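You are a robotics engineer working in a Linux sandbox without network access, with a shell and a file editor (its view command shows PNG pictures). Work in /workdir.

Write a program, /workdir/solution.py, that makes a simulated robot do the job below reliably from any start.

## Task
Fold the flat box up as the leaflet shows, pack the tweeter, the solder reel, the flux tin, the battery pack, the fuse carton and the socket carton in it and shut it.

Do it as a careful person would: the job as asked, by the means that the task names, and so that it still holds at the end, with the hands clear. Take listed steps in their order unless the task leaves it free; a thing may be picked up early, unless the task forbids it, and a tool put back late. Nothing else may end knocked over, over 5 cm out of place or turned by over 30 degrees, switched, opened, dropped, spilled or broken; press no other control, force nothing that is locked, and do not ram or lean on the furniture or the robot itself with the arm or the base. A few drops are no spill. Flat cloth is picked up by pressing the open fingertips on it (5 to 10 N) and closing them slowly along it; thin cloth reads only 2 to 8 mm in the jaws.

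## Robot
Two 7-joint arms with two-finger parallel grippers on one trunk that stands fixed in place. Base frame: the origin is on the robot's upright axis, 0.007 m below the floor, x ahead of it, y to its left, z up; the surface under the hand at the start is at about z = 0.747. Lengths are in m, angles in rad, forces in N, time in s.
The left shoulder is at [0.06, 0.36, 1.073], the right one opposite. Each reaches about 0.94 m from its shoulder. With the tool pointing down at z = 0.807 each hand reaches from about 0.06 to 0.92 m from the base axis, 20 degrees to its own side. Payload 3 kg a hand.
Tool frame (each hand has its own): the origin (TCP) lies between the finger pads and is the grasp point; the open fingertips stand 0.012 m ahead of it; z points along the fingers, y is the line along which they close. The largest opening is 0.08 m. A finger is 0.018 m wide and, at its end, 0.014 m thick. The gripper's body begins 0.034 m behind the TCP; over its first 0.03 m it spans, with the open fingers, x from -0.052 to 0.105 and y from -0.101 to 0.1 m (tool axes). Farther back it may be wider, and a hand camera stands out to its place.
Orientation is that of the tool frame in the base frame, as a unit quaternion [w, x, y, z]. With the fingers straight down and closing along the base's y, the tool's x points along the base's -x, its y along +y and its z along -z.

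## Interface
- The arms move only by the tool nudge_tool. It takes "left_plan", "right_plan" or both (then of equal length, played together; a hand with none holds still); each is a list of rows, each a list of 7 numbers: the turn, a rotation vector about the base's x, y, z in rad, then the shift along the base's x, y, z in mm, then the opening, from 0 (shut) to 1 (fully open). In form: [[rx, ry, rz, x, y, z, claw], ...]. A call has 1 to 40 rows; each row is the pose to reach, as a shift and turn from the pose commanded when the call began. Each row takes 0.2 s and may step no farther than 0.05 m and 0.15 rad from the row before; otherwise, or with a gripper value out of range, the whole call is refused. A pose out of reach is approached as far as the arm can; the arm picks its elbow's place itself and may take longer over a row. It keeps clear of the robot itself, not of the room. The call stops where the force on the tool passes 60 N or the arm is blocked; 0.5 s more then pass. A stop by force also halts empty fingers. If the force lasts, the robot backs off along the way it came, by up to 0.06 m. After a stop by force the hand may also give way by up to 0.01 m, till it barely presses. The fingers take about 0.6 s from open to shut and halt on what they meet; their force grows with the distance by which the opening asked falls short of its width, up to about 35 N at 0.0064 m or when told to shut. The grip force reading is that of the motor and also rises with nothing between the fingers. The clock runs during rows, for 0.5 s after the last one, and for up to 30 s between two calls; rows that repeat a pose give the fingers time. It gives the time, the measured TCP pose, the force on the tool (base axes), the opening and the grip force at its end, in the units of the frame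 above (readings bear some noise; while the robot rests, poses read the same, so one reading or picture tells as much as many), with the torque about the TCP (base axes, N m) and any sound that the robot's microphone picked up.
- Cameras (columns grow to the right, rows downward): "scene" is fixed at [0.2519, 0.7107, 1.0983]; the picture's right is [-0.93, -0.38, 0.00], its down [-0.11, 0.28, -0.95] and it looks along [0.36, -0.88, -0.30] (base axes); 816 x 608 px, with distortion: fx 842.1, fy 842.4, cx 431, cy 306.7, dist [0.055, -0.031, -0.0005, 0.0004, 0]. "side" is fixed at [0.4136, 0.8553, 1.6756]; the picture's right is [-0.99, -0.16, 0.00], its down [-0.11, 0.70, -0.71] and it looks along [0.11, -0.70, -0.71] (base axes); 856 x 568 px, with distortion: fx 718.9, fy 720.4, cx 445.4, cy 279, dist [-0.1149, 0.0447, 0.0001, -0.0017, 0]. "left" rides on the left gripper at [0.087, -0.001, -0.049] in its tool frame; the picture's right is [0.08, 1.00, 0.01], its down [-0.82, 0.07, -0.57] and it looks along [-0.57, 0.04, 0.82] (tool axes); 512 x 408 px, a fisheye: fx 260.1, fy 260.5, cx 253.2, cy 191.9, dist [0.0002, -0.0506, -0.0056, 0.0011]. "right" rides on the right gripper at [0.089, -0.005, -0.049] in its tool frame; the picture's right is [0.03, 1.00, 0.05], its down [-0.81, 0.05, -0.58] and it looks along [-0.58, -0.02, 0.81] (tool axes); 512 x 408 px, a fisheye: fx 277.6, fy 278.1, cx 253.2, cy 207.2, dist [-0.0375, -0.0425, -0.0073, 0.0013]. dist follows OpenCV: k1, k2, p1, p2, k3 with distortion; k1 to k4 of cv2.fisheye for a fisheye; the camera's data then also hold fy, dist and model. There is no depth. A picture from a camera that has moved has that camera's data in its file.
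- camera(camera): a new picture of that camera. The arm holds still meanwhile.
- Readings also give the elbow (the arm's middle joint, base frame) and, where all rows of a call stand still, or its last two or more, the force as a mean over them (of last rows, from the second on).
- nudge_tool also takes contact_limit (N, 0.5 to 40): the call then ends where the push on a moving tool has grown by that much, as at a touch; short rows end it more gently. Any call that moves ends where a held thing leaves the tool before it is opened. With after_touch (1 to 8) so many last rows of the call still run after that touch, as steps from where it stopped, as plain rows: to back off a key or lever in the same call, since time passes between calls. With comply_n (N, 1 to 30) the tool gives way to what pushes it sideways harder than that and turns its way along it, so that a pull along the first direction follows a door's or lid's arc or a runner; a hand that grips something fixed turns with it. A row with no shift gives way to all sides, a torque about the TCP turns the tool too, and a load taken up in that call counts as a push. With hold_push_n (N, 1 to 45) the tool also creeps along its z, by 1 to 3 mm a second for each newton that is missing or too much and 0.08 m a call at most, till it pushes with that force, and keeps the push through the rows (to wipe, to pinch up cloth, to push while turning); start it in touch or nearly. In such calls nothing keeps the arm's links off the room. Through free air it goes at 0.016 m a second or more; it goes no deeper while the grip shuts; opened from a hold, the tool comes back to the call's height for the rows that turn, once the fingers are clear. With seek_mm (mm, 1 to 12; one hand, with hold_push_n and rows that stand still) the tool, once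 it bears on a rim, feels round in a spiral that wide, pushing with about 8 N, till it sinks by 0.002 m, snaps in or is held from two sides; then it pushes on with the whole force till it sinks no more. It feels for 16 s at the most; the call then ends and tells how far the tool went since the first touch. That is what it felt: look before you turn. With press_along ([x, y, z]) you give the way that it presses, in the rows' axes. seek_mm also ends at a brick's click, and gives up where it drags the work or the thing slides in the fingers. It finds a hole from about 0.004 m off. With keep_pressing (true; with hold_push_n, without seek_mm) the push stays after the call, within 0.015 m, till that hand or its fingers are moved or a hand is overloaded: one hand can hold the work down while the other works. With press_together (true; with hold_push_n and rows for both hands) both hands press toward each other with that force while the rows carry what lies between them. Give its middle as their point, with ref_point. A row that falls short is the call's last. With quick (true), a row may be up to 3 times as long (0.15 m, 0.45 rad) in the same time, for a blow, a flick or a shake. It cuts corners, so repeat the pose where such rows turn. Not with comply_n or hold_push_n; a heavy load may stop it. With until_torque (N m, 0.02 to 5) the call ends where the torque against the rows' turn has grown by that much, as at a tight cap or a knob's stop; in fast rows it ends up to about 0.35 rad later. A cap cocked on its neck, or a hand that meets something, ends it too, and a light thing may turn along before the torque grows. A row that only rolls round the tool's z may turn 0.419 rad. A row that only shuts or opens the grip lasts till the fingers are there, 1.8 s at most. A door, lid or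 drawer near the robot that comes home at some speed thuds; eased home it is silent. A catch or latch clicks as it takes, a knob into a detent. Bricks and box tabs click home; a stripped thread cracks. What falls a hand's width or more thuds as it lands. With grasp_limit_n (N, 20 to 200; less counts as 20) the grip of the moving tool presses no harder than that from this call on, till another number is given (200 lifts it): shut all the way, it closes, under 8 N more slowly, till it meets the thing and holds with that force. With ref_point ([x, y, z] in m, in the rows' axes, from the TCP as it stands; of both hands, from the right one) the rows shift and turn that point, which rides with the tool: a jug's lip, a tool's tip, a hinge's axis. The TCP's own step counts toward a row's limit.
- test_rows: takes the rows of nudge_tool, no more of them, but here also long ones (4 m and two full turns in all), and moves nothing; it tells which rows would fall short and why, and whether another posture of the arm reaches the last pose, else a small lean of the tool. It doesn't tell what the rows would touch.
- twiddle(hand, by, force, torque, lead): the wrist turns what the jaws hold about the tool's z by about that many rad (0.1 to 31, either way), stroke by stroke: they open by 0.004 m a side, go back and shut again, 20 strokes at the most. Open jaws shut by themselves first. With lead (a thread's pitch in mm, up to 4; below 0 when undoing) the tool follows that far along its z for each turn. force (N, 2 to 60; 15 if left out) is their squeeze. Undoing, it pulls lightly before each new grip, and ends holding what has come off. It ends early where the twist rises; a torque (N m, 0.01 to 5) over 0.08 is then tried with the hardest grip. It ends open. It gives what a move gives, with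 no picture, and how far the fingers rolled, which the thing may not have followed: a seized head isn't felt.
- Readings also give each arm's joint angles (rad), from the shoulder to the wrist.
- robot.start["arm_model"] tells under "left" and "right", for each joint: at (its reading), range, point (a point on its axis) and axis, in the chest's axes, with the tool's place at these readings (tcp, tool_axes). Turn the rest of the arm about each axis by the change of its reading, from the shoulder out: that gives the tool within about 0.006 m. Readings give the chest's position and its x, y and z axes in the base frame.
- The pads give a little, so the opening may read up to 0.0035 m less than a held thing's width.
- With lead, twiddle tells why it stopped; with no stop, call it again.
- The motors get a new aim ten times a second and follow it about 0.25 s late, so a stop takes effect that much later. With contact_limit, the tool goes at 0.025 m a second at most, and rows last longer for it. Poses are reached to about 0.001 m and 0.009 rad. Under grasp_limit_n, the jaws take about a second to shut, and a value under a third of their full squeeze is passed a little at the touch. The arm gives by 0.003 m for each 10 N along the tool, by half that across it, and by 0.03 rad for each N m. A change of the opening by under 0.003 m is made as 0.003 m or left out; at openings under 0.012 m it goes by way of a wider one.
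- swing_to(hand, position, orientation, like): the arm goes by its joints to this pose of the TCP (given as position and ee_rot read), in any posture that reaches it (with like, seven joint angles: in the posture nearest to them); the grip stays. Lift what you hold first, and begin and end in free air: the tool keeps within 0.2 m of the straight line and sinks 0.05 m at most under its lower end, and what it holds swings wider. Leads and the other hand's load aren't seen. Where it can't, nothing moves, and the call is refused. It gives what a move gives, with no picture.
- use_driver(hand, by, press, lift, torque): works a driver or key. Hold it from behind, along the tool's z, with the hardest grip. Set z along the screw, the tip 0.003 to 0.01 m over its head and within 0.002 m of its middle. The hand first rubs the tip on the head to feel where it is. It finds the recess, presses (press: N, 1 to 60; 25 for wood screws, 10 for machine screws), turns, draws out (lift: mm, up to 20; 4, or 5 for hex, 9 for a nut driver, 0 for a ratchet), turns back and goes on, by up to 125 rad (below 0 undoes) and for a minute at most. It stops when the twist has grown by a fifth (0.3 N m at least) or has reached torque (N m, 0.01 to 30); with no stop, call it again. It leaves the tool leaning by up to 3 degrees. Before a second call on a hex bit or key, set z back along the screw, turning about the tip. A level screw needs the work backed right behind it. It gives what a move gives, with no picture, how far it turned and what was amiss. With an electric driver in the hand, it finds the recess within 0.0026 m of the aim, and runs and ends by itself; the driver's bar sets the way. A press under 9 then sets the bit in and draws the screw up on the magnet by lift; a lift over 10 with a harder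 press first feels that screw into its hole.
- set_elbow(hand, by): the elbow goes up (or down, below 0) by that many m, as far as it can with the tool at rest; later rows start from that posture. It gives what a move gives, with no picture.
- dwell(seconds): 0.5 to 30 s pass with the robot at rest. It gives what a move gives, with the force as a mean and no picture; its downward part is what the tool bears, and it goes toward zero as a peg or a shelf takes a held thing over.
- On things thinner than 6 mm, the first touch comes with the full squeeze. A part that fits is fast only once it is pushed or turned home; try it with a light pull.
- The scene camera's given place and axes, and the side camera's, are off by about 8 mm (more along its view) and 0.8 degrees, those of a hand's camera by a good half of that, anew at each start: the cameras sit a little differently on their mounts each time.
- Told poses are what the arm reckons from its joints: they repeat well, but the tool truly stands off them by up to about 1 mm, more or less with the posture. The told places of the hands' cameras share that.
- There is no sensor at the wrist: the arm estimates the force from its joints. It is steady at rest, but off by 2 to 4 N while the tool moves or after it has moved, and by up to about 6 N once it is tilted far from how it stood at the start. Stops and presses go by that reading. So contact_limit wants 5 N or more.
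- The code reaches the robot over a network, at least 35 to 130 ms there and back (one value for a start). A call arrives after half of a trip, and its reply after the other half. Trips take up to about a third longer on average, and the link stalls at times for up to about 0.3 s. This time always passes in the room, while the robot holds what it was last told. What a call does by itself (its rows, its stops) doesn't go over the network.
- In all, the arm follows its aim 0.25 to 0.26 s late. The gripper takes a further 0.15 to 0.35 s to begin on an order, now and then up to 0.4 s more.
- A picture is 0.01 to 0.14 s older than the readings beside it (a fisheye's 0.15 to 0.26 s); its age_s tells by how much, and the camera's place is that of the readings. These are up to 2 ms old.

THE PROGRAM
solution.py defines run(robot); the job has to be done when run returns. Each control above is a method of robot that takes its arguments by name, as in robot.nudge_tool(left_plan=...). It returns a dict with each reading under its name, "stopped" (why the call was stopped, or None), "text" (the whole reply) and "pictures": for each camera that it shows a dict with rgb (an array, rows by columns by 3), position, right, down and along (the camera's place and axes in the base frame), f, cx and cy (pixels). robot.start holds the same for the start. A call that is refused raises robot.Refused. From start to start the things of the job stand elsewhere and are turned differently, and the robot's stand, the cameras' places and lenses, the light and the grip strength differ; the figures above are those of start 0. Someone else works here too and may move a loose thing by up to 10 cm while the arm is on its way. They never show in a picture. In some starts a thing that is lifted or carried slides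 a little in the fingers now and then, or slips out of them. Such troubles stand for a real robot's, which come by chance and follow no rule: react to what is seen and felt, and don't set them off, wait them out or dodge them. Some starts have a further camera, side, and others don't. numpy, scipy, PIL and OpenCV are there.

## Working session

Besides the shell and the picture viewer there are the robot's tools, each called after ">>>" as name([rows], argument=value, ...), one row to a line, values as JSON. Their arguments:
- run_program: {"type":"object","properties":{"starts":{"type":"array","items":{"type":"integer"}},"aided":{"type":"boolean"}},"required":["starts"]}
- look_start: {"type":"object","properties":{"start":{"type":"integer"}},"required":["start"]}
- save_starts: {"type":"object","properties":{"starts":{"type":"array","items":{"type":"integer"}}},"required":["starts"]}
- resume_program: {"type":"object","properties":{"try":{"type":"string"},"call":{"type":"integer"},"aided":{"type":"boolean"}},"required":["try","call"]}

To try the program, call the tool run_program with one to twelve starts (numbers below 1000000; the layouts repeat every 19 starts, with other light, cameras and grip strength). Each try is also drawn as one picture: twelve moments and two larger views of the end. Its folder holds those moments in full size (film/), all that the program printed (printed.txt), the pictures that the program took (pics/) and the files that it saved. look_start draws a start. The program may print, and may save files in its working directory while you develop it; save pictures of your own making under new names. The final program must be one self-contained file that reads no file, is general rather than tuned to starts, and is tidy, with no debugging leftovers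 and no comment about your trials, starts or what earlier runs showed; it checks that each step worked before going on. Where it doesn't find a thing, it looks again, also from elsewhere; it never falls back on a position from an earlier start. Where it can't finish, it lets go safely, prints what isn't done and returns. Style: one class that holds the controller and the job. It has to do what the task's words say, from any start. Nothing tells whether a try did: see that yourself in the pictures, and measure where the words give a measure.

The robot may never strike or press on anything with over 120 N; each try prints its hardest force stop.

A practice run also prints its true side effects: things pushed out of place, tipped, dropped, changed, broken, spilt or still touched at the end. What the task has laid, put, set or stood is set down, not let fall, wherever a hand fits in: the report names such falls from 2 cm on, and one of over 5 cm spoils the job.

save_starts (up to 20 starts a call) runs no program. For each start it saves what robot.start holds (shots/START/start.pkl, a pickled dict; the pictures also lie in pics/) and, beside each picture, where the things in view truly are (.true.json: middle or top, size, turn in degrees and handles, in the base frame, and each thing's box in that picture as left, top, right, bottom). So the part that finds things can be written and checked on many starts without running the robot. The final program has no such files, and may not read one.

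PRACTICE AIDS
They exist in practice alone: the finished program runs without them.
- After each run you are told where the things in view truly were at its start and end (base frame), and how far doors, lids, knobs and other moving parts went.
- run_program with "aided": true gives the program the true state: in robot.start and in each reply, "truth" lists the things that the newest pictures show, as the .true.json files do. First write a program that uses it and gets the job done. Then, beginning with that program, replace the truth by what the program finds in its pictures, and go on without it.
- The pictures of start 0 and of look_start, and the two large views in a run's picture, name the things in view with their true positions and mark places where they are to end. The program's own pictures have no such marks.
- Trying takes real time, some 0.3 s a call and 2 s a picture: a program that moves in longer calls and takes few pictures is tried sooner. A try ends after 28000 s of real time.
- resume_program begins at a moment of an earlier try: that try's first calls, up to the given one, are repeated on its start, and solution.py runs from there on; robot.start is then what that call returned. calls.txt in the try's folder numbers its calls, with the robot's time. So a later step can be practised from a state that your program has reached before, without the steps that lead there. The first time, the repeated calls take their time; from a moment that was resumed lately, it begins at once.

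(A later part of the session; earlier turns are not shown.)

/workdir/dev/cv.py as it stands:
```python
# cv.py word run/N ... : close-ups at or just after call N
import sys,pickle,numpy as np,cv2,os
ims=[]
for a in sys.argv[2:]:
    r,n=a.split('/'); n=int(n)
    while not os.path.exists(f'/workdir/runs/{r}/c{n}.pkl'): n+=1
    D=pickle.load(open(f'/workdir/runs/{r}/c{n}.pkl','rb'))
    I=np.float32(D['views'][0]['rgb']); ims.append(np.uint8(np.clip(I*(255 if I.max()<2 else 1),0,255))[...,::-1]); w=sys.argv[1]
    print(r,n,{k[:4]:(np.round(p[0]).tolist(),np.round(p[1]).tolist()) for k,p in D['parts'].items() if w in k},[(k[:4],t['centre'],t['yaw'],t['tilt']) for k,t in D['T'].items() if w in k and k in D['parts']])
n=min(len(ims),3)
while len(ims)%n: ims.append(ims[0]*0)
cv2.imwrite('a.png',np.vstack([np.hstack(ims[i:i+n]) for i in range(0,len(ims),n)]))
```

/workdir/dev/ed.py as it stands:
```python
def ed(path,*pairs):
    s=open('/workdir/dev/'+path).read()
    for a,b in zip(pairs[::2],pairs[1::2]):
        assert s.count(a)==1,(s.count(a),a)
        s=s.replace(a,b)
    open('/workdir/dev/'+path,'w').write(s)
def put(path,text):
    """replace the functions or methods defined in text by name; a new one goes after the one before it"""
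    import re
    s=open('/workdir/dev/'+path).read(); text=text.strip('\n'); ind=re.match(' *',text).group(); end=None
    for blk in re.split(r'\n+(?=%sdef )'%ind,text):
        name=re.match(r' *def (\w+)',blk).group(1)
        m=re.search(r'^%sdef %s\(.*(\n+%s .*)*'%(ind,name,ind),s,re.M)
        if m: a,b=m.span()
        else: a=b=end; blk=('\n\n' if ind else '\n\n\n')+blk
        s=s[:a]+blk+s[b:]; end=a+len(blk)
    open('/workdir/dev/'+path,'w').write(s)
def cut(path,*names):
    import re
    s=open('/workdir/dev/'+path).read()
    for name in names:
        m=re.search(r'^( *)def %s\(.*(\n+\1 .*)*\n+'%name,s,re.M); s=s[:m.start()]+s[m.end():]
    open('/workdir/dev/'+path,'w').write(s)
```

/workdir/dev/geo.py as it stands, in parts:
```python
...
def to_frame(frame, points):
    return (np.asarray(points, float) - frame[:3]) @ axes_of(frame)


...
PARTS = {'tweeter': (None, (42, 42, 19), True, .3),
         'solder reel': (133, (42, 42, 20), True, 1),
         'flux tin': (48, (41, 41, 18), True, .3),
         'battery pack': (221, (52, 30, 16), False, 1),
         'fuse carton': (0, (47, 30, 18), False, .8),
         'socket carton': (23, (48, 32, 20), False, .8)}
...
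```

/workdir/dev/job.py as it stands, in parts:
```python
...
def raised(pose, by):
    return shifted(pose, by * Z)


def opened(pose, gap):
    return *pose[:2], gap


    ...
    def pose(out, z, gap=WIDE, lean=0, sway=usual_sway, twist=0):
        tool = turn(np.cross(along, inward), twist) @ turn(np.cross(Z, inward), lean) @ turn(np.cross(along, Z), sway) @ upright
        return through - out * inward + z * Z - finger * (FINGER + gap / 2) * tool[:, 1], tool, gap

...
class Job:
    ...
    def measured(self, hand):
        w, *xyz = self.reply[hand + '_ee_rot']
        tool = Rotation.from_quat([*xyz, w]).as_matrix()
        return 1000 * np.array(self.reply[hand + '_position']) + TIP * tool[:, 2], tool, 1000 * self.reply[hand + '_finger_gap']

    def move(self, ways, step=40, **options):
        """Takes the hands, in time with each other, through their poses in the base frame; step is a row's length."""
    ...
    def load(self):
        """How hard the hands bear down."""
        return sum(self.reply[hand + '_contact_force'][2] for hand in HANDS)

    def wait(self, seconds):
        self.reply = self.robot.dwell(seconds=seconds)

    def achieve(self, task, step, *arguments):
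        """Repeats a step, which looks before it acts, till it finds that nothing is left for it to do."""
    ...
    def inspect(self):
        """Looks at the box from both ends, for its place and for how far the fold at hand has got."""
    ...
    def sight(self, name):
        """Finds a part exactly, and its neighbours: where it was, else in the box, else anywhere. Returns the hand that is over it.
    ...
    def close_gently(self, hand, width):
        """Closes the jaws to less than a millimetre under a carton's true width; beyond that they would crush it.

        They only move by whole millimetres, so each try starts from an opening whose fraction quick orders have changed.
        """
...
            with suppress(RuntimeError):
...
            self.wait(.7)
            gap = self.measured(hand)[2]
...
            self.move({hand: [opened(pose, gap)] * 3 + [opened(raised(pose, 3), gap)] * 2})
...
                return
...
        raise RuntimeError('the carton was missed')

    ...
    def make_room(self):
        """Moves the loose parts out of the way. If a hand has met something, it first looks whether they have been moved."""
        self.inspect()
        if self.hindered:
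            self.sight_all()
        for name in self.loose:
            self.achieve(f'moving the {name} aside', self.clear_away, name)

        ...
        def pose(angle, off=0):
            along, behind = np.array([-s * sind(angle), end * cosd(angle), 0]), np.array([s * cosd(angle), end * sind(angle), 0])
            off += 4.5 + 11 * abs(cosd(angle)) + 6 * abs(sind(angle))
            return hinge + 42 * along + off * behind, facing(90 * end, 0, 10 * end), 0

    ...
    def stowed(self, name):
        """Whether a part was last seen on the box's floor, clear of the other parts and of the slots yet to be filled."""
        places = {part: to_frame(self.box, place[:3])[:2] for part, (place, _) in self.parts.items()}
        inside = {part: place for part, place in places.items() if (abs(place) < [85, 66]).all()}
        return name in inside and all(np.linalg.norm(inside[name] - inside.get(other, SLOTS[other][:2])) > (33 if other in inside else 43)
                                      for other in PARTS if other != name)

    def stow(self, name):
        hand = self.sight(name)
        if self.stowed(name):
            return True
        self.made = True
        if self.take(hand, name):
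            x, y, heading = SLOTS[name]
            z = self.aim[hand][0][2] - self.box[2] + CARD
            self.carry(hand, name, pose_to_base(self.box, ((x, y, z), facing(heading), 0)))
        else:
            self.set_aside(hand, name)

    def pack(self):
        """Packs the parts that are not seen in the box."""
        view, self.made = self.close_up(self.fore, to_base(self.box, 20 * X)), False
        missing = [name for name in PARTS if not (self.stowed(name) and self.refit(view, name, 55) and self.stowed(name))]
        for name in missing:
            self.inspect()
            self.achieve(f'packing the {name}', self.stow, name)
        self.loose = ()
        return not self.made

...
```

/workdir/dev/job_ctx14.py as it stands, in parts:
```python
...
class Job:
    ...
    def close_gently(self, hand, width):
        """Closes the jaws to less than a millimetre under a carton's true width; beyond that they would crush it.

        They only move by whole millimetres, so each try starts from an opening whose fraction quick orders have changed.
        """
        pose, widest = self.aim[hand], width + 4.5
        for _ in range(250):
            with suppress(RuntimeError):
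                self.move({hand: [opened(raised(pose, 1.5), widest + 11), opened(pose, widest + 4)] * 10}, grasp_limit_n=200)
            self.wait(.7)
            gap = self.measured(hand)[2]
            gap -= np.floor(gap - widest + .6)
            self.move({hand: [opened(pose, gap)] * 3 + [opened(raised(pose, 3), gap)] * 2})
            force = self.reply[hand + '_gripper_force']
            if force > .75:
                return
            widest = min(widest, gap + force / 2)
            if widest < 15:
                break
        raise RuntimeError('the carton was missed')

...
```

>>> run_program(starts=[46,44], aided=true)

```text
start 46: the program ran to its end; ended at 643 s after 331 calls; force stops 0; side effects: none; picture: runs/128_start46/film.png
truly, at the start (base frame, m): flat box middle [0.703, -0.104, 0.742], turned 169.0 degrees; tweeter middle [0.631, 0.235, 0.752], turned 167.0 degrees; flat box inside top [0.703, -0.105, 0.744], turned 169.0 degrees; solder reel middle [0.512, -0.144, 0.75], turned -46.0 degrees; flux tin middle [0.809, 0.163, 0.75], turned -119.0 degrees; battery pack middle [0.541, 0.021, 0.749], turned 165.0 degrees; fuse carton middle [0.91, -0.404, 0.751], turned -100.0 degrees; socket carton middle [0.65, -0.462, 0.751], turned -39.0 degrees; flat box right front ear middle [0.606, 0.023, 0.742], turned to -0.0 degrees (shut 90.0, open 0.0); flat box right side middle [0.586, -0.082, 0.742], turned to 0.0 degrees (shut 90.0, open 0.0); flat box inner wall middle [0.732, 0.049, 0.742], turned to 0.0 degrees (shut 90.0, open 0.0); flat box wall top middle [0.727, 0.024, 0.742], turned to -0.0 degrees (shut 90.0, open 0.0); flat box front wall middle [0.722, -0.001, 0.742], turned to -0.0 degrees (shut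 90.0, open 0.0); flat box right lid wing middle [0.558, -0.287, 0.742], turned to 0.0 degrees (shut 90.0, open 0.0); flat box right back ear middle [0.567, -0.184, 0.742], turned to 0.0 degrees (shut 90.0, open 0.0); flat box lid middle [0.666, -0.304, 0.742], turned to 0.0 degrees (shut 90.0, open 0.0)
truly, at the end (base frame, m): flat box middle [0.703, -0.104, 0.742], turned 169.0 degrees; tweeter middle [0.631, 0.235, 0.752], turned 167.0 degrees; flat box inside top [0.703, -0.105, 0.744], turned 169.0 degrees; solder reel middle [0.512, -0.144, 0.75], turned -46.0 degrees; flux tin middle [0.809, 0.163, 0.75], turned -119.0 degrees; battery pack middle [0.541, 0.021, 0.749], turned 165.0 degrees; fuse carton middle [0.91, -0.404, 0.751], turned -100.0 degrees; socket carton middle [0.65, -0.462, 0.751], turned -39.0 degrees; flat box right front ear middle [0.606, 0.023, 0.742], turned to -0.0 degrees (shut 90.0, open 0.0); flat box right side middle [0.586, -0.082, 0.742], turned to 0.0 degrees (shut 90.0, open 0.0); flat box inner wall middle [0.732, 0.049, 0.742], turned to 0.0 degrees (shut 90.0, open 0.0); flat box wall top middle [0.727, 0.024, 0.742], turned to -0.0 degrees (shut 90.0, open 0.0); flat box front wall middle [0.722, -0.001, 0.742], turned to -0.0 degrees (shut 90.0, open 0.0); flat box right lid wing middle [0.558, -0.287, 0.742], turned to 0.0 degrees (shut 90.0, open 0.0); flat box right back ear middle [0.567, -0.184, 0.742], turned to 0.0 degrees (shut 90.0, open 0.0); flat box lid middle [0.666, -0.304, 0.742], turned to 0.0 degrees (shut 90.0, open 0.0)
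truly, parts that move: flat box right front ear turns from 90 (shut) to 0 (open) degrees: -0 at the start, -0 to -0 on the way, -0 at the end; flat box right side turns from 90 (shut) to 0 (open) degrees: 0 at the start, 0 to 0 on the way, 0 at the end; flat box inner wall turns from 90 (shut) to 0 (open) degrees: 0 at the start, 0 to 0 on the way, 0 at the end; flat box wall top turns from 90 (shut) to 0 (open) degrees: -0 at the start, -0 to -0 on the way, -0 at the end; flat box front wall turns from 90 (shut) to 0 (open) degrees: -0 at the start, -0 to -0 on the way, -0 at the end; flat box right lid wing turns from 90 (shut) to 0 (open) degrees: 0 at the start, 0 to 0 on the way, 0 at the end; flat box right back ear turns from 90 (shut) to 0 (open) degrees: 0 at the start, 0 to 0 on the way, 0 at the end; flat box lid turns from 90 (shut) to 0 (open) degrees: 0 at the start, 0 to 0 on the way, 0 at the end
A 7.9s 2255888228558888828855 -0.2 0.2
B 5.5s 5288855555555555555222 -0.2 0.2
C 5.7s 8222222255558588855558 -0.2 0.2
D 5.0s 5255558885525588288552 -0.2 0.2
E 5.1s 2222222888888588888888 -0.2 0.2

start 44: the program ran to its end; ended at 639 s after 331 calls; force stops 0; side effects: none; picture: runs/128_start44/film.png
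truly, at the start (base frame, m): flat box middle [0.477, -0.091, 0.751], turned 160.0 degrees; tweeter middle [0.518, -0.49, 0.761], turned -19.0 degrees; flat box inside top [0.476, -0.092, 0.753], turned 160.0 degrees; solder reel middle [0.521, 0.14, 0.759], turned 51.0 degrees; flux tin middle [0.355, -0.452, 0.758], turned -35.0 degrees; battery pack middle [0.656, 0.144, 0.758], turned -45.0 degrees; fuse carton middle [0.471, 0.292, 0.759], turned -41.0 degrees; socket carton middle [0.631, -0.309, 0.76], turned 160.0 degrees; flat box inner wall middle [0.53, 0.055, 0.751], turned to 0.0 degrees (shut 90.0, open 0.0); flat box wall top middle [0.522, 0.032, 0.751], turned to -0.0 degrees (shut 90.0, open 0.0); flat box left lid wing middle [0.508, -0.322, 0.751], turned to 0.0 degrees (shut 90.0, open 0.0); flat box front wall middle [0.513, 0.007, 0.751], turned to -0.0 degrees (shut 90.0, open 0.0); flat box right front ear middle [0.402, 0.051, 0.751], turned to -0.0 degrees (shut 90.0, open 0.0); flat box lid flap middle [0.374, -0.37, 0.751], turned to 0.0 degrees (shut 90.0, open 0.0); flat box lid middle [0.406, -0.281, 0.751], turned to -0.0 degrees (shut 90.0, open 0.0); flat box left back ear middle [0.552, -0.229, 0.751], turned to 0.0 degrees (shut 90.0, open 0.0)
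truly, at the end (base frame, m): flat box middle [0.477, -0.091, 0.751], turned 160.0 degrees; tweeter middle [0.518, -0.49, 0.761], turned -19.0 degrees; flat box inside top [0.476, -0.092, 0.753], turned 160.0 degrees; solder reel middle [0.521, 0.14, 0.759], turned 51.0 degrees; flux tin middle [0.355, -0.452, 0.758], turned -35.0 degrees; battery pack middle [0.656, 0.144, 0.758], turned -45.0 degrees; fuse carton middle [0.471, 0.292, 0.759], turned -41.0 degrees; socket carton middle [0.631, -0.309, 0.76], turned 160.0 degrees; flat box inner wall middle [0.53, 0.055, 0.751], turned to 0.0 degrees (shut 90.0, open 0.0); flat box wall top middle [0.522, 0.032, 0.751], turned to -0.0 degrees (shut 90.0, open 0.0); flat box left lid wing middle [0.508, -0.322, 0.751], turned to 0.0 degrees (shut 90.0, open 0.0); flat box front wall middle [0.513, 0.007, 0.751], turned to -0.0 degrees (shut 90.0, open 0.0); flat box right front ear middle [0.402, 0.051, 0.751], turned to -0.0 degrees (shut 90.0, open 0.0); flat box lid flap middle [0.374, -0.37, 0.751], turned to 0.0 degrees (shut 90.0, open 0.0); flat box lid middle [0.406, -0.281, 0.751], turned to -0.0 degrees (shut 90.0, open 0.0); flat box left back ear middle [0.552, -0.229, 0.751], turned to 0.0 degrees (shut 90.0, open 0.0)
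truly, parts that move: flat box inner wall turns from 90 (shut) to 0 (open) degrees: 0 at the start, 0 to 0 on the way, 0 at the end; flat box wall top turns from 90 (shut) to 0 (open) degrees: -0 at the start, -0 to -0 on the way, -0 at the end; flat box left lid wing turns from 90 (shut) to 0 (open) degrees: 0 at the start, 0 to 0 on the way, 0 at the end; flat box front wall turns from 90 (shut) to 0 (open) degrees: -0 at the start, -0 to -0 on the way, -0 at the end; flat box right front ear turns from 90 (shut) to 0 (open) degrees: -0 at the start, -0 to -0 on the way, -0 at the end; flat box lid flap turns from 90 (shut) to 0 (open) degrees: 0 at the start, 0 to 0 on the way, 0 at the end; flat box lid turns from 90 (shut) to 0 (open) degrees: -0 at the start, -0 to -0 on the way, -0 at the end; flat box left back ear turns from 90 (shut) to 0 (open) degrees: 0 at the start, 0 to 0 on the way, 0 at the end
A 7.8s 5000770027477072574520 -0.2 0.2
B 5.4s 0055547777205757077720 -0.2 0.2
C 5.8s 2220407702270077774000 -0.1 0.2
D 5.0s 7077777520200002042207 -0.2 0.2
E 4.9s 7777700040000227772204 -0.1 0.2
```

```bash
cd /workdir/dev; python - <<'E'
from ed import *
ed('job.py','''        pose, widest = self.aim[hand], width + 4.5
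        for _ in range(250):
            with suppress(RuntimeError):
                self.move({hand: [opened(raised(pose, 1.5), widest + 11), opened(pose, widest + 4)] * 10}, grasp_limit_n=200)
            self.wait(.7)
            gap = self.measured(hand)[2]
            gap -= np.floor(gap - widest + .6)
            self.move({hand: [opened(pose, gap)] * 3 + [opened(raised(pose, 3), gap)] * 2})
            force = self.reply[hand + '_gripper_force']
            if force > .75:
                return
            widest = min(widest, gap + force / 2)
            if widest < 15:
                break
''','''        pose, widest, stalls = self.aim[hand], width + 4.5, 0
        while widest > 15 and stalls < 60:
            wider = opened(raised(pose, 1.5), np.clip(pose[2], widest + 11, widest + 17))
            with suppress(RuntimeError):
                self.move({hand: [wider, opened(pose, widest + 4)] * 5}, grasp_limit_n=200)
            self.wait(.7)
            gap = self.measured(hand)[2]
            gap -= np.floor(gap - widest + .48 + stalls / 100)
            self.move({hand: [opened(pose, gap)] * 3 + [opened(raised(pose, 3), gap)] * 2})
            if self.reply[hand + '_gripper_force'] > .75:
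                return
            gap = max(gap, self.measured(hand)[2])
            widest, stalls = (gap, 0) if gap < widest else (widest, stalls + 1)
''')
E
cut -c1-150 ../runs/122_start39/printed.txt | head -20; tail -12 ../runs/122_start39/rep.txt | cut -c1-130; ls ../runs/122_start39/c*.pkl | sed 's/.*\/c//; s/.pkl//' | sort -n | tail -40 | tr '\n' ' '
```

```text
[ 411.5 -494.3  748.4  186. ] [519.6   0.  748.4 186. ]
Carrying the socket carton: stopped in row 6 (right hand): the force on the tool changed by as much as was asked; the commanded pose now lies on the r
Carrying the socket carton: stopped in row 6 (right hand): the force on the tool changed by as much as was asked; the commanded pose now lies on the r
Carrying the socket carton: stopped in row 6 (right hand): the force on the tool changed by as much as was asked; the commanded pose now lies on the r
Carrying the socket carton: stopped in row 6 (right hand): the force on the tool changed by as much as was asked; the commanded pose now lies on the r
Carrying the socket carton: stopped in row 6 (right hand): the force on the tool changed by as much as was asked; the commanded pose now lies on the r
packing the socket carton
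448 704s #9 0.00 b[1. 1. 2.] y-0 be-=92/86
485 766s #10 0.88 b[1. 1. 2.] y-0 ba=36/34 li=9/12
506 804s #11 0.91 b[1. 1. 2.] y-0 ba=3/-0 li=3/7
537 862s #12 0.91 b[1. 1. 2.] y0 w+=52/57
565 916s #13 0.90 b[1. 1. 2.] y-0 w-=54/54
597 984s #14 0.93 b[1. 0. 2.] y-0 fl=94/95
  ! 1333 lower ['stopped in row 6 (right hand): the force on the tool changed by as much as was asked; the ']
  ! 1444 lower ['stopped in row 6 (right hand): the force on the tool changed by as much as was asked; the ']
  ! 1582 lower ['stopped in row 6 (right hand): the force on the tool changed by as much as was asked; the ']
  ! 1708 lower ['stopped in row 6 (right hand): the force on the tool changed by as much as was asked; the ']
  ! 1846 lower ['stopped in row 6 (right hand): the force on the tool changed by as much as was asked; the ']
1848 4038s #15 0.00 b[ 6. -13. 2.] y-0 
50 56 59 65 69 76 85 98 106 119 122 138 253 266 605 618 633 650 666 680 694 711 726 741 908 921 1068 1071 1095 1185 1344 1455 1593 1719 
```

```bash
cd /workdir/dev; python cv.py carton 122_start39/1095 122_start39/1185 122_start39/1344 122_start39/1455 122_start39/1593 122_start39/1719 2>/dev/null | cut -c1-330; ./F 122_start39 1160 1345 | grep -v close_gently | cut -c1-110; awk '$1>=1329 && $1<=1334' ../runs/122_start39/log.txt | cut -c1-120
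```

```text
122_start39 1095 {'fuse': ([485.0, 27.0, 748.0, 186.0], [44.0, 28.0, 17.0]), 'sock': ([636.0, -292.0, 748.0, 180.0], [56, 56, 23])} [('fuse', [0.48, 0.03, 0.761], -177.0, 0), ('sock', [0.632, -0.289, 0.758], 161.0, 0)]
122_start39 1185 {'fuse': ([485.0, 27.0, 748.0, 186.0], [44.0, 28.0, 17.0]), 'sock': ([740.0, -328.0, 748.0, 180.0], [56, 56, 23])} [('fuse', [0.476, 0.043, 0.761], -177.0, 0), ('sock', [0.737, -0.327, 0.758], -177.0, 0)]
122_start39 1344 {'fuse': ([485.0, 27.0, 748.0, 186.0], [44.0, 28.0, 17.0]), 'sock': ([738.0, -329.0, 748.0, 180.0], [56, 56, 23])} [('fuse', [0.476, 0.043, 0.761], -177.0, 0), ('sock', [0.737, -0.329, 0.758], -176.0, 0)]
122_start39 1455 {'fuse': ([485.0, 27.0, 748.0, 186.0], [44.0, 28.0, 17.0]), 'sock': ([738.0, -330.0, 748.0, 180.0], [56, 56, 23])} [('fuse', [0.476, 0.043, 0.761], -177.0, 0), ('sock', [0.737, -0.331, 0.758], -176.0, 0)]
122_start39 1593 {'fuse': ([485.0, 27.0, 748.0, 186.0], [44.0, 28.0, 17.0]), 'sock': ([738.0, -332.0, 748.0, 180.0], [56, 56, 23])} [('fuse', [0.476, 0.043, 0.761], -177.0, 0), ('sock', [0.737, -0.332, 0.758], -176.0, 0)]
122_start39 1719 {'fuse': ([485.0, 27.0, 748.0, 186.0], [44.0, 28.0, 17.0]), 'sock': ([738.0, -333.0, 748.0, 180.0], [56, 56, 23])} [('fuse', [0.476, 0.043, 0.761], -177.0, 0), ('sock', [0.737, -0.334, 0.758], -176.0, 0)]
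1177 carry:515 r[-77 307 92] f[0 -2 0] g33 b[6 -13 2]
1178 carry:516 r[-181 350 55] f[1 -2 1] g33 b[6 -13 2]
1181 carry:526 r[-181 350 34] f[1 0 2] g45 b[6 -13 2]
1182 carry:527 r[-180 350 99] f[0 -3 0] g45 b[6 -13 2]
1183 close_up:411 l[85 -336 250] f[-1 2 -3] r[-200 345 130] f[0 -1 0] b[6 -13 2]
1186 hover:255 r[-178 351 95] f[1 0 1] g55 b[6 -13 2]
1330 carry:515 r[-179 351 54] f[0 -1 0] g33 b[6 -13 2]
1331 carry:516 r[-59 -22 71] f[-1 1 1] g33 b[6 -13 2]
1334 carry:515 r[-59 -22 71] f[0 -2 0] g33 b[6 -13 2]
1335 carry:516 r[-118 164 73] f[0 -3 0] g33 b[6 -13 2]
1336 carry:516 r[-155 281 80] f[0 -2 1] g33 b[6 -13 2]
1337 carry:516 r[-178 351 54] f[2 -1 0] g33 b[6 -13 2]
1340 carry:526 r[-178 351 33] f[0 -1 -1] g45 b[6 -13 2]
1341 carry:527 r[-178 351 98] f[1 -1 1] g45 b[6 -13 2]
1342 close_up:411 l[85 -336 250] f[-1 2 -1] r[-197 346 129] f[-1 -1 2] b[6 -13 2]
1345 hover:255 r[-178 352 94] f[1 0 2] g55 b[6 -13 2]
1329 2678s close_gently:496 r[-179 351 9] f[ 1 -1 2] g33 b[ 6 -13 2] y-0
1330 2679s carry:515 r[-179 351 54] f[-0 -1 -0] g33 b[ 6 -13 2] y-0
1331 2683s carry:516 r[-59 -22 71] f[-1 1 1] g33 b[ 6 -13 2] y-0
1332 2684s lower:250 r[-59 -22 39] f[ 1 -2 -0] g33 b[ 6 -13 2] y-0
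1333 2686s lower:251 r[-59 -22 22] f[ 1 -2 2] g33 b[ 6 -13 2] y-0
1334 2688s carry:515 r[-59 -22 71] f[ 0 -2 0] g33 b[ 6 -13 2] y-0
```

View /workdir/dev/a.png

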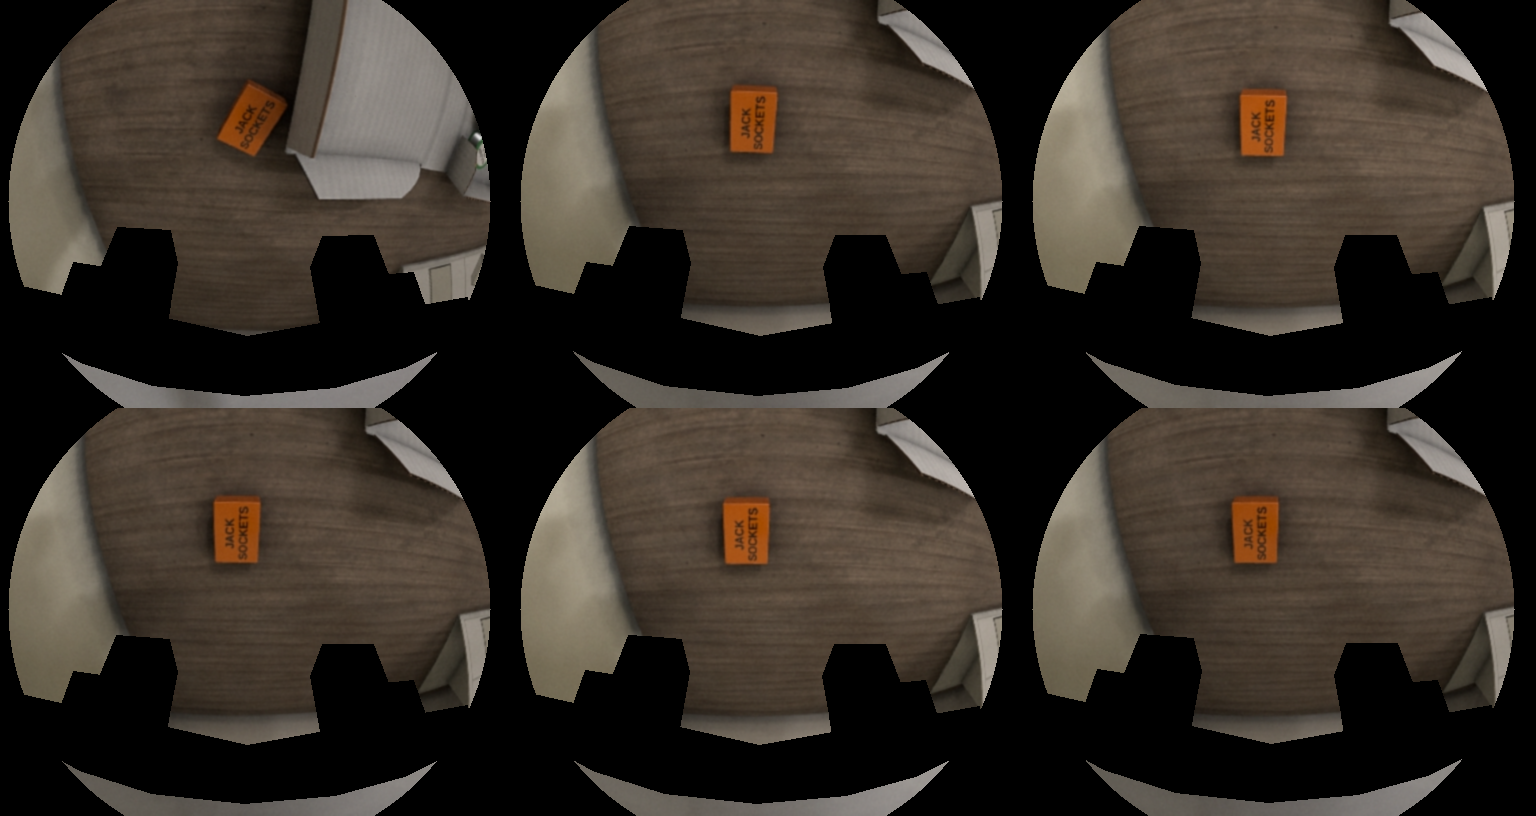

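```bash
cd /workdir/dev; python - <<'E'
from ed import *
ed('job.py','''    def stow(self, name):
        hand = self.sight(name)
''','''    def stow(self, name):
        if not self.stowed(name):
            self.inspect()
        hand = self.sight(name)
''','''            self.inspect()
            self.achieve(f'packing the {name}', self.stow, name)''','''            self.achieve(f'packing the {name}', self.stow, name)''')
E
grep -n "stalls" job.py | cut -c1-80; tail -4 ../runs/122_start41/rep.txt | cut -c1-130; n=$(grep '#16' ../runs/122_start41/rep.txt | cut -d' ' -f1); ./F 122_start41 $n $((n+105)) | cut -c1-135
```

```text
489:        pose, widest, stalls = self.aim[hand], width + 4.5, 0
490:        while widest > 15 and stalls < 60:
496:            gap -= np.floor(gap - widest + .48 + stalls / 100)
501:            widest, stalls = (gap, 0) if gap < widest else (widest, stalls +
704 1382s #14 0.93 b[1. 1. 1.] y0 fl=94/85 ba=5/2
1052 2100s #15 0.00 b[1. 1. 1.] y1 
1071 2135s #16 0.90 b[1. 2. 1.] y0 
1517 3076s #17 0.00 b[1. 1. 1.] y0 w-=7/92 li=50/25 ba=11/50 w+=8/90 in=96/89 to=83/89
1079 hover:255 l[0 -78 95] f[-1 0 2] g30 b[1 2 1]
1083 grip_front_wall:716 l[-1 -78 22] f[-1 1 2] g10 b[1 1 1]
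1084 hover:255 r[-67 267 183] f[-1 2 3] b[1 1 1]
1085 hover:255 r[-89 295 124] f[2 2 3] b[1 1 1]
1086 hover:255 r[-100 309 95] f[1 1 2] b[1 1 1]
1089 tuck_wings:915 l[-1 -78 22] f[1 -1 9] g10 b[1 1 1]
1090 tuck_wings:916 l[-1 -78 22] f[1 -1 11] g10 r[-100 189 151] f[1 2 2] b[0 1 1]
1091 tuck_wings:916 l[-1 -78 22] f[0 0 8] g10 r[-100 30 171] f[1 3 3] b[0 1 1] li=25 ba=90
1092 tuck_wings:918 b[0 1 1]
1093 tuck_wings:919 l[-1 -78 21] f[1 -1 10] g10 r[-99 189 151] f[0 1 1] b[0 1 1]
1094 tuck_wings:919 r[-100 233 114] f[1 1 2] b[0 1 1]
1095 tuck_wings:920 r[-86 105 163] f[1 1 2] b[0 1 1] li=14 ba=72
1096 tuck_wings:922 l[0 -151 110] f[-2 2 0] b[1 1 1]
1098 tuck_wings:924 l[177 61 140] f[0 0 1] r[-86 89 164] f[0 2 2] b[1 1 1] ba=76
1099 tuck_wings:928 l[137 62 140] f[10 0 1] g78 r[-52 91 164] f[-10 3 2] b[7 -3 1] y1 w-=87 ba=74 w+=114
1100 tuck_wings:929 l[139 -23 110] f[9 -4 3] g78 r[-52 8 137] f[-10 7 5] b[1 -1 1] y4 w-=98 li=36 ba=90 w+=103
1101 tuck_wings:931 l[138 -28 106] f[12 -5 4] g78 r[-52 2 133] f[-10 7 8] b[0 -1 1] y4 li=39
1102 part_hands:275 l[180 -27 105] f[-2 1 1] r[-65 -1 130] f[1 2 3] b[5 -3 1] y5 w-=55 li=41 w+=61
1103 free_wings:943 l[40 -158 56] f[0 1 1] b[5 -3 1] y5
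1104 free_wings:945 l[40 -138 35] f[-1 0 2] b[5 -3 1] y5
1105 free_wings:947 r[-65 -4 125] f[-1 3 4] b[5 -3 1] y5 li=44
1106 free_wings:947 r[-65 -7 122] f[1 3 4] b[5 -8 1] y5
1107 free_wings:947 r[-65 -11 117] f[0 2 3] b[5 -15 1] y7
1108 free_wings:947 r[-65 -14 112] f[1 3 4] b[6 -22 1] y8
1109 free_wings:947 r[-65 -16 108] f[0 2 4] b[7 -27 1] y9
1110 free_wings:947 r[-65 -19 103] f[-1 1 3] b[8 -41 1] y11 li=41
1111 free_wings:947 r[-64 -21 98] f[-1 3 5] b[8 -41 1] y11 li=44
1112 free_wings:947 r[-64 -22 96] f[1 5 9] b[7 -42 1] y11
1113 free_wings:945 l[39 -135 35] f[0 -5 1] b[7 -39 1] y11 w-=50 li=48
1114 free_wings:945 l[39 -131 35] f[1 -7 1] g79 b[7 -36 1] y11 w-=48
1115 free_wings:945 l[40 -126 35] f[0 -8 0] g79 b[6 -31 1] y12 w-=44 li=51
1116 free_wings:945 l[39 -121 35] f[0 -7 0] g79 r[-65 -21 92] f[1 7 4] b[6 -27 1] y12 w-=41 li=53
1117 free_wings:945 l[39 -116 35] f[2 -8 1] g79 b[6 -21 1] y12 w-=37 li=55
1118 free_wings:945 l[40 -111 35] f[2 -9 0] g79 b[4 -16 1] y13 w-=34
1119 free_wings:945 l[40 -107 35] f[3 -9 -1] g79 r[-66 -20 93] f[-1 7 5] b[4 -12 1] y14 w-=33 li=56
1120 free_wings:948 l[40 -143 56] f[-1 2 2] b[5 -14 1] y14
1121 tuck_wings:936 r[-64 -30 73] f[1 2 6] b[3 -15 1] y14 w-=7 be-=106 li=74
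1122 tuck_wings:937 b[2 -14 1] y14 be-=97
1123 tuck_wings:938 r[-66 45 78] f[0 0 4] b[2 -14 1] y14 w-=24 be-=92 li=66 ba=76
1124 tuck_wings:939 l[140 -131 90] f[-4 0 1] b[3 -15 1] y14
1125 tuck_flap:952 r[-65 42 73] f[1 0 5] b[3 -15 1] y14 li=71 ba=77
1126 tuck_flap:953 l[1 -148 132] f[-1 -1 1] b[3 -15 1] y14
1129 tuck_flap:955 l[0 -88 55] f[0 -1 1] b[3 -15 1] y14
1130 tuck_flap:956 r[-65 38 66] f[4 7 20] b[2 -15 1] y14 li=76
1131 tuck_flap:957 l[0 -68 56] f[-1 -8 -1] g79 r[-66 40 64] f[3 9 17] b[2 -15 1] y14 li=81 fl=129 ba=75
1132 tuck_flap:958 l[0 -224 110] f[0 1 2] b[1 -16 1] y14 w-=13 li=87 fl=94
1133 tuck_flap:960 r[-65 35 53] f[3 2 15] b[1 -16 1] y14 w-=-4 li=95 ba=76
1134 tuck_flap:961 r[-65 35 53] f[2 2 15] b[1 -16 1] y14 w-=-6
1135 tuck_flap:960 r[-66 -33 55] f[7 4 19] b[2 -50 1] y13 w-=-9 li=93 ba=81
1136 tuck_flap:961 r[-66 -33 55] f[6 2 18] b[1 -49 1] y13
1137 rise:269 l[0 -224 110] f[0 1 2] r[-65 -31 110] f[1 2 2] b[3 -49 1] y13 w-=7 li=71 ba=72
1149 hover:255 l[0 -78 95] f[0 0 2] g30 b[-1 1 1]
1154 grip_front_wall:716 l[0 -78 22] f[-1 1 2] g10 b[-1 0 1] in=94
1155 slide_box:621 l[-11 -26 22] f[0 -2 1] g10 b[6 50 1] y-13 ba=78
1156 rise:269 l[0 -79 109] f[-1 1 1] g20 r[-98 173 240] f[0 1 2] b[-2 1 1] to=85
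1162 hover:255 l[0 -78 95] f[-1 1 2] g30 b[0 1 1] y-1
1166 grip_front_wall:716 l[0 -78 22] f[0 1 1] g10 b[0 1 1]
1167 hover:255 r[-64 268 183] f[0 1 3] b[0 1 1]
1168 hover:255 r[-76 281 153] f[1 2 2] b[0 1 1]
1169 hover:255 r[-88 294 124] f[1 3 1] b[0 1 1]
1170 hover:255 r[-100 308 95] f[2 3 2] b[0 0 1]
1173 tuck_wings:915 l[0 -78 22] f[3 -1 11] g10 b[0 1 1]
1175 tuck_wings:916 l[0 -78 22] f[2 0 10] g10 r[-100 213 133] f[1 2 2] b[-1 1 1]
1176 tuck_wings:916 l[-1 -81 21] f[4 -8 13] g10 r[-104 40 176] f[0 20 12] g79 b[-3 -3 2] y2 t1 fl=90 ba=49
```

```bash
cd /workdir/dev; for d in ../runs/11[7-9]* ../runs/12[0-2]*; do [ -f $d/log.txt ] && grep -q "tuck_wings" $d/log.txt && python - $d <<'E'
import sys,re
L=open(sys.argv[1]+'/log.txt').read().split('\n')
k=[i for i,l in enumerate(L) if 'tuck_wings' in l and 'tuck_wings' in L[i-1] and 'part_hands' in L[i+1]]
if not k:
    k=[i-1 for i,l in enumerate(L) if 'tuck_wings' in l and re.search(r' l\[ ?1[78]\d +-',l)]
if k:
    i=k[0]; j=i
    while not re.search(r' l\[ ?1[2-4]\d +[56]\d',L[j]): j-=1
    o=[]
    for l in L[j:i+2]:
        f=re.findall(r'f\[([^\]]*)\]',l); b=re.search(r'b\[([^\]]*)\] y(-?\d+)',l)
        o.append('%s+%s'%tuple(x.split()[2] for x in f[:2])+' '+' '.join(re.findall(r'(?:li|ba|w[+-])=\d+',l)).replace('=',''))
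    print(sys.argv[1][8:],len(o)-3,'|'.join(o),'b',b.group(1),b.group(2))
E
done
```

```text
117_start34 9 1+-3 w+115 ba75 w-86|3+3 w+104 li36 ba90 w-98|2+3 li39|2+4 w+101 li42 w-100|0+6 li44|-0+5 w+100 li48|1+4 li52 ba88|-2+5 li57|1+5 w+97 li62 ba85|0+5 w+95 li66 ba84 w-98|0+5 li70|2+-2 w+87 li67 ba87 w-87 b -2 6 2 7
118_start25 9 2+-2 w-94 li17 ba73 w+114|1+3 w-99 li37 ba89 w+104|-0+4 li41|0+6 w-97 li43|-0+5 li46 w+102|-1+7 w-95 li49|1+5 li52 ba90|-0+6 w-93 li55 w+99|1+5 w-90 li59|1+3 w-87 li63 w+96|0+4 li66|0+0 w+87 b -3 10 1 11
122_start27 9 -1+-2 w+112 ba74 w-87|2+2 w+102 li36 ba91 w-97|1+2 li39 w-99|0+3 w+100 li41 w-100|1+4 li44|-1+4 w+98 li47|1+4 li50|0+6 li54 ba89|-0+4 w+96 li58|-0+5 li63 ba87|0+5 w+94 li67 ba85|0+0 w+87 li64 ba90 w-87 b -5 5 1 5
122_start31 9 0+-2 w-95 w+113 ba74|-0+3 w-98 li35 w+103 ba90|-0+4 li38|-2+6 li41|-2+7 w-96 li44|-2+7 li47 w+100|-1+6 li51|-1+6 w-93 li56 ba88|-1+1 w-88 li59 w+98 ba90|-2+4 li62|-1+3 li65 w+96|-1+0 li64 b -3 7 2 12
122_start40 9 -2+-1 w+114 w-90 ba75|-2+4 li36 w+103 w-100 ba90|-2+6 li39|-1+7 li42 w+101|-2+8 li45|-1+10 li49 w-98|-5+6 li54 w+99 ba88|-5+8 li58 ba86|-1+8 li64 w+97 ba84|-4+7 li68 w-96|-2+6 li70 w+95|-2+1 li67 w+87 w-87 ba88 b 1 7 1 7
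122_start41 1 1+2 w-87 ba74 w+114|3+5 w-98 li36 ba90 w+103|4+8 li39|1+3 w-55 li41 w+61 b  5 -3 1 5
122_start46 3 -2+-2 w+111 ba70 w-97|-0+4 w+101 li51 ba74 w-103|-1+6 li56 ba72|-2+7 w+99 li59|2+11 |-1+0 w+85 li57 ba78 w-84 b  3 -16 1 2
122_start47 9 1+-1 w-97 w+112|2+7 li36 w-101 w+102 ba90|3+7 li39|3+8 li42 w+100|1+8 li45|-1+9 li48 w-98 w+98|-1+12 li52 ba89|-1+10 li56|-0+8 li61 w+97 ba86|-1+9 li65 w-96|-1+8 li69 w+94 ba84|1+3 li67 w-87 w+87 ba88 b -1 6 2 9
122_start49 9 2+-2 w-97 li17 w+111 ba73|-1+5 w-101 li36 w+101 ba90|1+4 li39|-2+7 li42|1+6 w-98 li45 w+99|-2+6 li48|-1+8 li52|-1+7 w-97 li55|-0+6 li59 w+97|-2+7 w-95 li62 ba88|-2+6 li66 w+94|-1+1 w-87 li64 ba91 b -3 10 2 9
122_start56 9 0+-2 w-84 li16 ba71 w+116|0+2 w-90 li36 ba89 w+108|0+3 li39|-4+5 li42 ba90 w+107|-3+5 w-88 li45 w+105|-2+7 li47 w+103|-2+4 w-87 li52|-0+4 li55 w+101|0+3 li59 w+98|0+2 li64 w+87|1+2 li70|0+-1  b -21 6 2 16
```

```bash
cd /workdir/dev; cut -c1-150 ../runs/122_start56/printed.txt; tail -8 ../runs/122_start56/rep.txt | cut -c1-150; n=$(grep '#16' ../runs/122_start56/rep.txt | cut -d' ' -f1); ./F 122_start56 $((n+10)) $((n+72)) | grep -v hover | cut -c1-125
```

```text
[ 460.3 -556.2  737.4  185. ] [509.   30.  737.4 185. ]
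Setback in moving the solder reel aside: the solder reel was missed
Setback in locking the front wall: stopped in row 3 (left hand): the force on the tool passed its limit at 66 N (the readings are from after the stop)
Setback in folding the near back ear: it found no way there; nothing moved
Setback in shutting the lid: out of reach
shutting the lid
567 1092s #11 0.93 b[1. 3. 2.] y0 li=3/4 ba=2/2
597 1148s #12 0.95 b[-0. 2. 2.] y-1 w+=50/47
625 1204s #13 0.94 b[-0. 2. 2.] y-0 w-=56/56
669 1301s #14 0.91 b[1. 1. 2.] y-0 in=91/89 to=88/89 fl=95/82 ba=5/2
1038 2137s #15 0.00 b[0. 1. 2.] y-0 
1061 2178s #16 0.90 b[1. 0. 2.] y0 
  ! 1286 tuck_flap ['right hand out of reach, approached as far as the arm can: row 22 (row 22: the arm is stre']
1289 2703s #17 0.00 b[ 6. -53. 2.] y3 w-=86/100 li=61/65 be-=89/90 ba=79/80 w+=86/105 be+=89/92
1072 grip_front_wall:716 l[0 -78 22] f[0 -1 2] g10 b[1 0 2]
1077 tuck_wings:915 l[-1 -77 22] f[1 -3 10] g10 b[0 1 2]
1078 tuck_wings:916 l[-1 -77 22] f[0 -2 10] g10 r[-100 189 150] f[0 0 -1] b[0 1 2] li=13 ba=48
1079 tuck_wings:916 l[-1 -77 22] f[2 -2 10] g10 r[-100 30 171] f[1 1 -2] b[0 1 2] li=26 ba=90
1080 tuck_wings:918 l[-1 -77 22] f[2 -2 10] g10 b[0 1 2]
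1081 tuck_wings:919 l[-1 -77 22] f[1 -3 11] g10 r[-101 201 142] f[-2 0 -2] b[0 1 2] li=12 ba=45
1082 tuck_wings:919 l[-1 -78 22] f[1 -3 10] g10 r[-100 233 113] f[0 -1 -3] b[0 0 2]
1083 tuck_wings:920 l[-1 -78 22] f[0 -3 10] g10 r[-86 104 163] f[0 1 -2] b[0 0 2] li=14 ba=71
1084 tuck_wings:922 l[-1 -150 110] f[0 -2 -1] b[0 0 2]
1086 tuck_wings:924 l[177 61 140] f[-1 -2 0] r[-86 89 163] f[0 2 -1] b[-1 -4 2] y1 ba=75
1087 tuck_wings:928 l[137 62 140] f[8 -2 0] g79 r[-52 90 164] f[-8 1 -2] b[14 -12 2] y4 w-=84 li=16 ba=71 w+=116
1088 tuck_wings:929 l[139 -23 110] f[8 -4 0] g79 r[-52 5 138] f[-8 2 2] b[4 -5 2] y9 w-=90 li=36 ba=89 w+=108
1089 tuck_wings:931 l[139 -27 105] f[9 -5 0] g79 r[-52 1 134] f[-10 2 3] b[3 -2 2] y9 li=39
1090 tuck_wings:931 l[139 -30 100] f[9 -5 -4] g78 r[-53 -2 130] f[-9 3 5] b[3 -1 2] y10 li=42 ba=90 w+=107
1091 tuck_wings:931 l[139 -33 95] f[10 -4 -3] g78 r[-53 -6 127] f[-9 3 5] b[2 1 2] y11 w-=88 li=45 w+=105
1092 tuck_wings:931 l[140 -36 91] f[9 -3 -2] g78 r[-53 -8 123] f[-10 3 7] b[1 2 2] y11 li=47 w+=103
1093 tuck_wings:931 l[140 -38 87] f[11 -3 -2] g78 r[-53 -12 117] f[-11 3 4] b[1 5 4] y12 t2 w-=87 li=52
1094 tuck_wings:931 l[140 -40 82] f[10 -3 0] g78 r[-54 -15 112] f[-11 2 4] b[1 7 6] y14 t3 li=55 w+=101
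1095 tuck_wings:931 l[141 -42 77] f[12 -3 0] g78 r[-53 -17 107] f[-12 1 3] b[1 9 7] y15 t3 li=59 w+=98
1096 tuck_wings:931 l[140 -44 73] f[11 -2 0] g79 r[-52 -20 101] f[-11 0 2] b[3 12 11] y17 t6 li=64 w+=87
1097 tuck_wings:931 l[137 -46 67] f[1 -3 1] g79 r[-49 -24 94] f[-2 -1 2] b[0 14 16] y19 t9 li=70
1098 part_hands:275 l[181 -46 67] f[-1 -2 0] r[-65 -23 92] f[1 0 -1] b[-21 6 2] y16
1099 tuck_wings:936 r[-66 -29 77] f[0 3 8] b[-23 3 2] y15 li=76
1100 tuck_wings:937 r[-66 -29 77] f[0 2 8] b[-23 3 2] y15
1101 tuck_wings:938 r[-66 46 78] f[0 -1 1] b[-21 6 2] y16 li=69 be-=90 ba=84 be+=90
1102 tuck_wings:939 l[140 -130 90] f[-1 -2 0] b[-21 6 2] y16
1103 tuck_flap:952 r[-65 42 73] f[0 -1 0] b[-22 6 2] y16 li=73 ba=85
1104 tuck_flap:953 l[0 -147 132] f[-2 -1 1] b[-22 6 2] y16
1106 tuck_flap:955 l[0 -87 56] f[-3 -3 1] b[-22 6 2] y16
1107 tuck_flap:956 r[-65 36 58] f[2 -1 2] b[-23 6 2] y16 li=82 ba=88
1108 tuck_flap:957 l[-2 -71 57] f[-5 -10 2] b[-24 9 2] y15 fl=130
1109 tuck_flap:958 l[1 -224 109] f[0 -1 1] b[-24 7 2] y15 fl=95
1110 tuck_flap:960 r[-67 35 57] f[1 3 18] b[-25 7 2] y15
1111 tuck_flap:961 r[-67 35 57] f[1 2 18] b[-25 7 2] y15
1112 tuck_flap:960 r[-67 -33 58] f[4 3 19] b[-28 -56 2] y2 li=84 ba=87
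1113 tuck_flap:961 r[-67 -33 58] f[3 2 18] b[-28 -56 2] y2
1114 rise:269 l[0 -224 109] f[1 -1 1] r[-65 -31 109] f[1 0 -2] b[-26 -57 2] y2 li=62 ba=80
1122 shut:903 l[0 -169 156] f[-1 -4 1] b[1 1 2]
1123 shut:904 r[-65 41 152] f[0 2 -3] b[1 1 2]
1124 tuck_flap:952 r[-65 42 72] f[1 -1 0] b[1 2 2] li=72 ba=84
1125 tuck_flap:953 l[0 -149 132] f[1 -3 2] b[0 2 2]
1126 tuck_flap:955 l[0 -88 56] f[-2 -4 1] b[-1 0 2]
1127 tuck_flap:956 r[-65 36 58] f[0 -1 1] b[-1 1 2] li=84 ba=86
1128 tuck_flap:957 l[0 -68 55] f[-3 -6 1] b[-1 3 2] fl=114
1129 tuck_flap:958 l[-1 -223 110] f[2 -2 -1] b[-1 2 2] fl=95
1130 tuck_flap:960 r[-66 35 56] f[3 3 16] b[-1 1 2]
1131 tuck_flap:961 r[-66 35 56] f[1 3 16] b[-1 1 2]
1132 tuck_flap:960 r[-66 -32 57] f[1 3 17] b[-2 -57 2] y1
1133 tuck_flap:961 r[-66 -32 57] f[1 3 17] b[-2 -57 2] y1
```

```bash
cd /workdir/dev; for r in 27 31 40 46 47 49; do echo "== $r"; grep -E "tuck_flap:(956|957|958|960)|tuck_wings:93[68]" ../runs/122_start$r/log.txt | head -7 | cut -d' ' -f3- | sed 's/tuck_[a-z]*://; s/ g[0-9]*//g; s/\[ /[/g; s/l\[[^]]*-22[0-9] [^]]*\] f\[[^]]*\]//' | tr '\n' '|' | cut -c1-560; echo; done; python cv.py zz 122_start56/1035 2>/dev/null; python - <<'E'
import pickle,numpy as np,sys
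from job import *
D=pickle.load(open('../runs/122_start56/1061.pkl','rb'))
for n in PARTS: t=D['T'][n]; print(n,to_frame(D['box'],np.array(t['centre'])*1000).round(),t['tilt'],end='; ')
print(D['tangles'])
E
```

```text
== 27
936 r[-66 -29 77] f[1 3 11] b[-6 1 1] y5 li=75|938 r[-65 44 78] f[0 1 -1] b[-6 1 1] y5 li=67 ba=85|956 r[-65 36 58] f[0 0 2] b[-6 -0 1] y5 li=81 ba=87|957 l[-1 -68 55] f[-3 -1 0] b[-6 1 1] y5 fl=131|958  b[-6 1 1] y5 ba=88 fl=93|960 r[-65 35 47] f[0 1 3] b[-6 1 1] y5 li=92|960 r[-65 -32 47] f[1 0 2] b[-6 2 1] y5|

== 31
936 r[-66 -29 76] f[0 5 10] b[-4 3 2] y12 li=76|938 r[-65 45 77] f[-0 3 0] b[-4 4 2] y12 w+=87|956 r[-65 37 61] f[2 3 6] b[-5 5 2] y12|957 l[-2 -70 56] f[-1 -9 -1] r[-66 39 59] f[1 8 6] b[-5 6 2] y11 fl=134 li=78|958  b[-5 5 2] y12 fl=96|960 r[-65 35 48] f[-2 1 4] b[-5 5 2] y12 fl=94 li=89|960 r[-65 -32 47] f[-1 2 3] b[-5 5 2] y12|

== 40
936 r[-65 -28 76] f[3 7 12] b[1 6 1] y7 li=76 ba=90|938 r[-65 45 78] f[-1 -1 -0] b[1 6 1] y7 be-=90|956 r[-65 37 61] f[-0 3 10] b[1 6 1] y7|957 l[-1 -67 55] f[-3 -5 -4] r[-65 37 59] f[0 2 8] b[1 6 1] y7 fl=134 li=77|958  b[1 6 1] y7 fl=96 li=80|960 r[-65 36 48] f[-1 3 7] b[1 6 1] y7 fl=94 li=89|960 r[-65 -31 46] f[-1 3 4] b[-0 6 1] y7|

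== 46
936 r[-66 -29 73] f[0 -0 5] b[-2 -12 1] y9 li=76|938 r[-64 45 77] f[-1 -2 -0] b[-1 -11 1] y9 li=65 ba=85|956 r[-66 36 65] f[4 5 17] b[-2 -14 1] y9 li=70|957 l[-1 -68 56] f[0 -5 -4] r[-66 36 65] f[2 3 16] b[-3 -14 1] y9 fl=130|958  b[-3 -12 1] y9 be+=89 li=80 fl=94 be-=89|960 r[-65 34 49] f[0 -2 5] b[-3 -11 1] y9 li=91 ba=87|960 r[-65 -32 46] f[0 -0 2] b[-3 -9 1] y9 li=92 be-=91|

== 47
936 r[-65 -29 77] f[2 5 14] b[-2 5 2] y9 li=76 ba=91|938 r[-64 45 78] f[-0 -0 4] b[-2 5 2] y9 li=71 ba=87|956 r[-65 35 58] f[0 2 6] b[-3 4 2] y9 li=81 ba=89|957 l[-2 -70 56] f[-2 -5 1] r[-65 38 58] f[1 6 6] b[-3 6 2] y8 fl=131 li=82 ba=87|958  b[-3 6 2] y8 fl=94 ba=89|960 r[-64 35 48] f[4 1 4] b[-3 6 2] y8 li=89|960 r[-65 -32 47] f[-0 4 7] b[-3 6 2] y8|

== 49
936 r[-65 -29 77] f[0 6 14] b[-4 7 2] y9 li=76|938 r[-66 45 77] f[-1 2 1] b[-3 7 2] y9 li=68 w+=87 ba=85|956 r[-65 36 57] f[-0 2 4] b[-4 7 2] y9 li=82 ba=89|957 l[-2 -69 55] f[-2 -5 1] b[-4 9 2] y8 fl=128|958  b[-4 9 2] y8 fl=94|960 r[-65 35 47] f[-0 2 3] b[-4 9 2] y8 li=90 ba=90|960 r[-65 -32 46] f[-2 1 3] b[-4 9 2] y8|

122_start56 1035 {} []
tweeter [-2. 43. 14.] 0; solder reel [-47.  40.  13.] 0; flux tin [51. 41. 12.] 0; battery pack [ -0. -22.  11.] 0; fuse carton [ 60. -22.  12.] 0; socket carton [-55. -22.  14.] 0; {'front ear+': 89.6, 'inner': 91.4, 'top': 87.7, 'front': 89.3, 'side+': 89.3, 'wing-': 56.4, 'flap': 94.8, 'lid': 4.0, 'back ear-': 92.1, 'back': np.float64(5.400394637718072), 'front ear-': 89.6, 'side-': 89.3, 'wing+': 49.5, 'back ear+': 93.2}
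```

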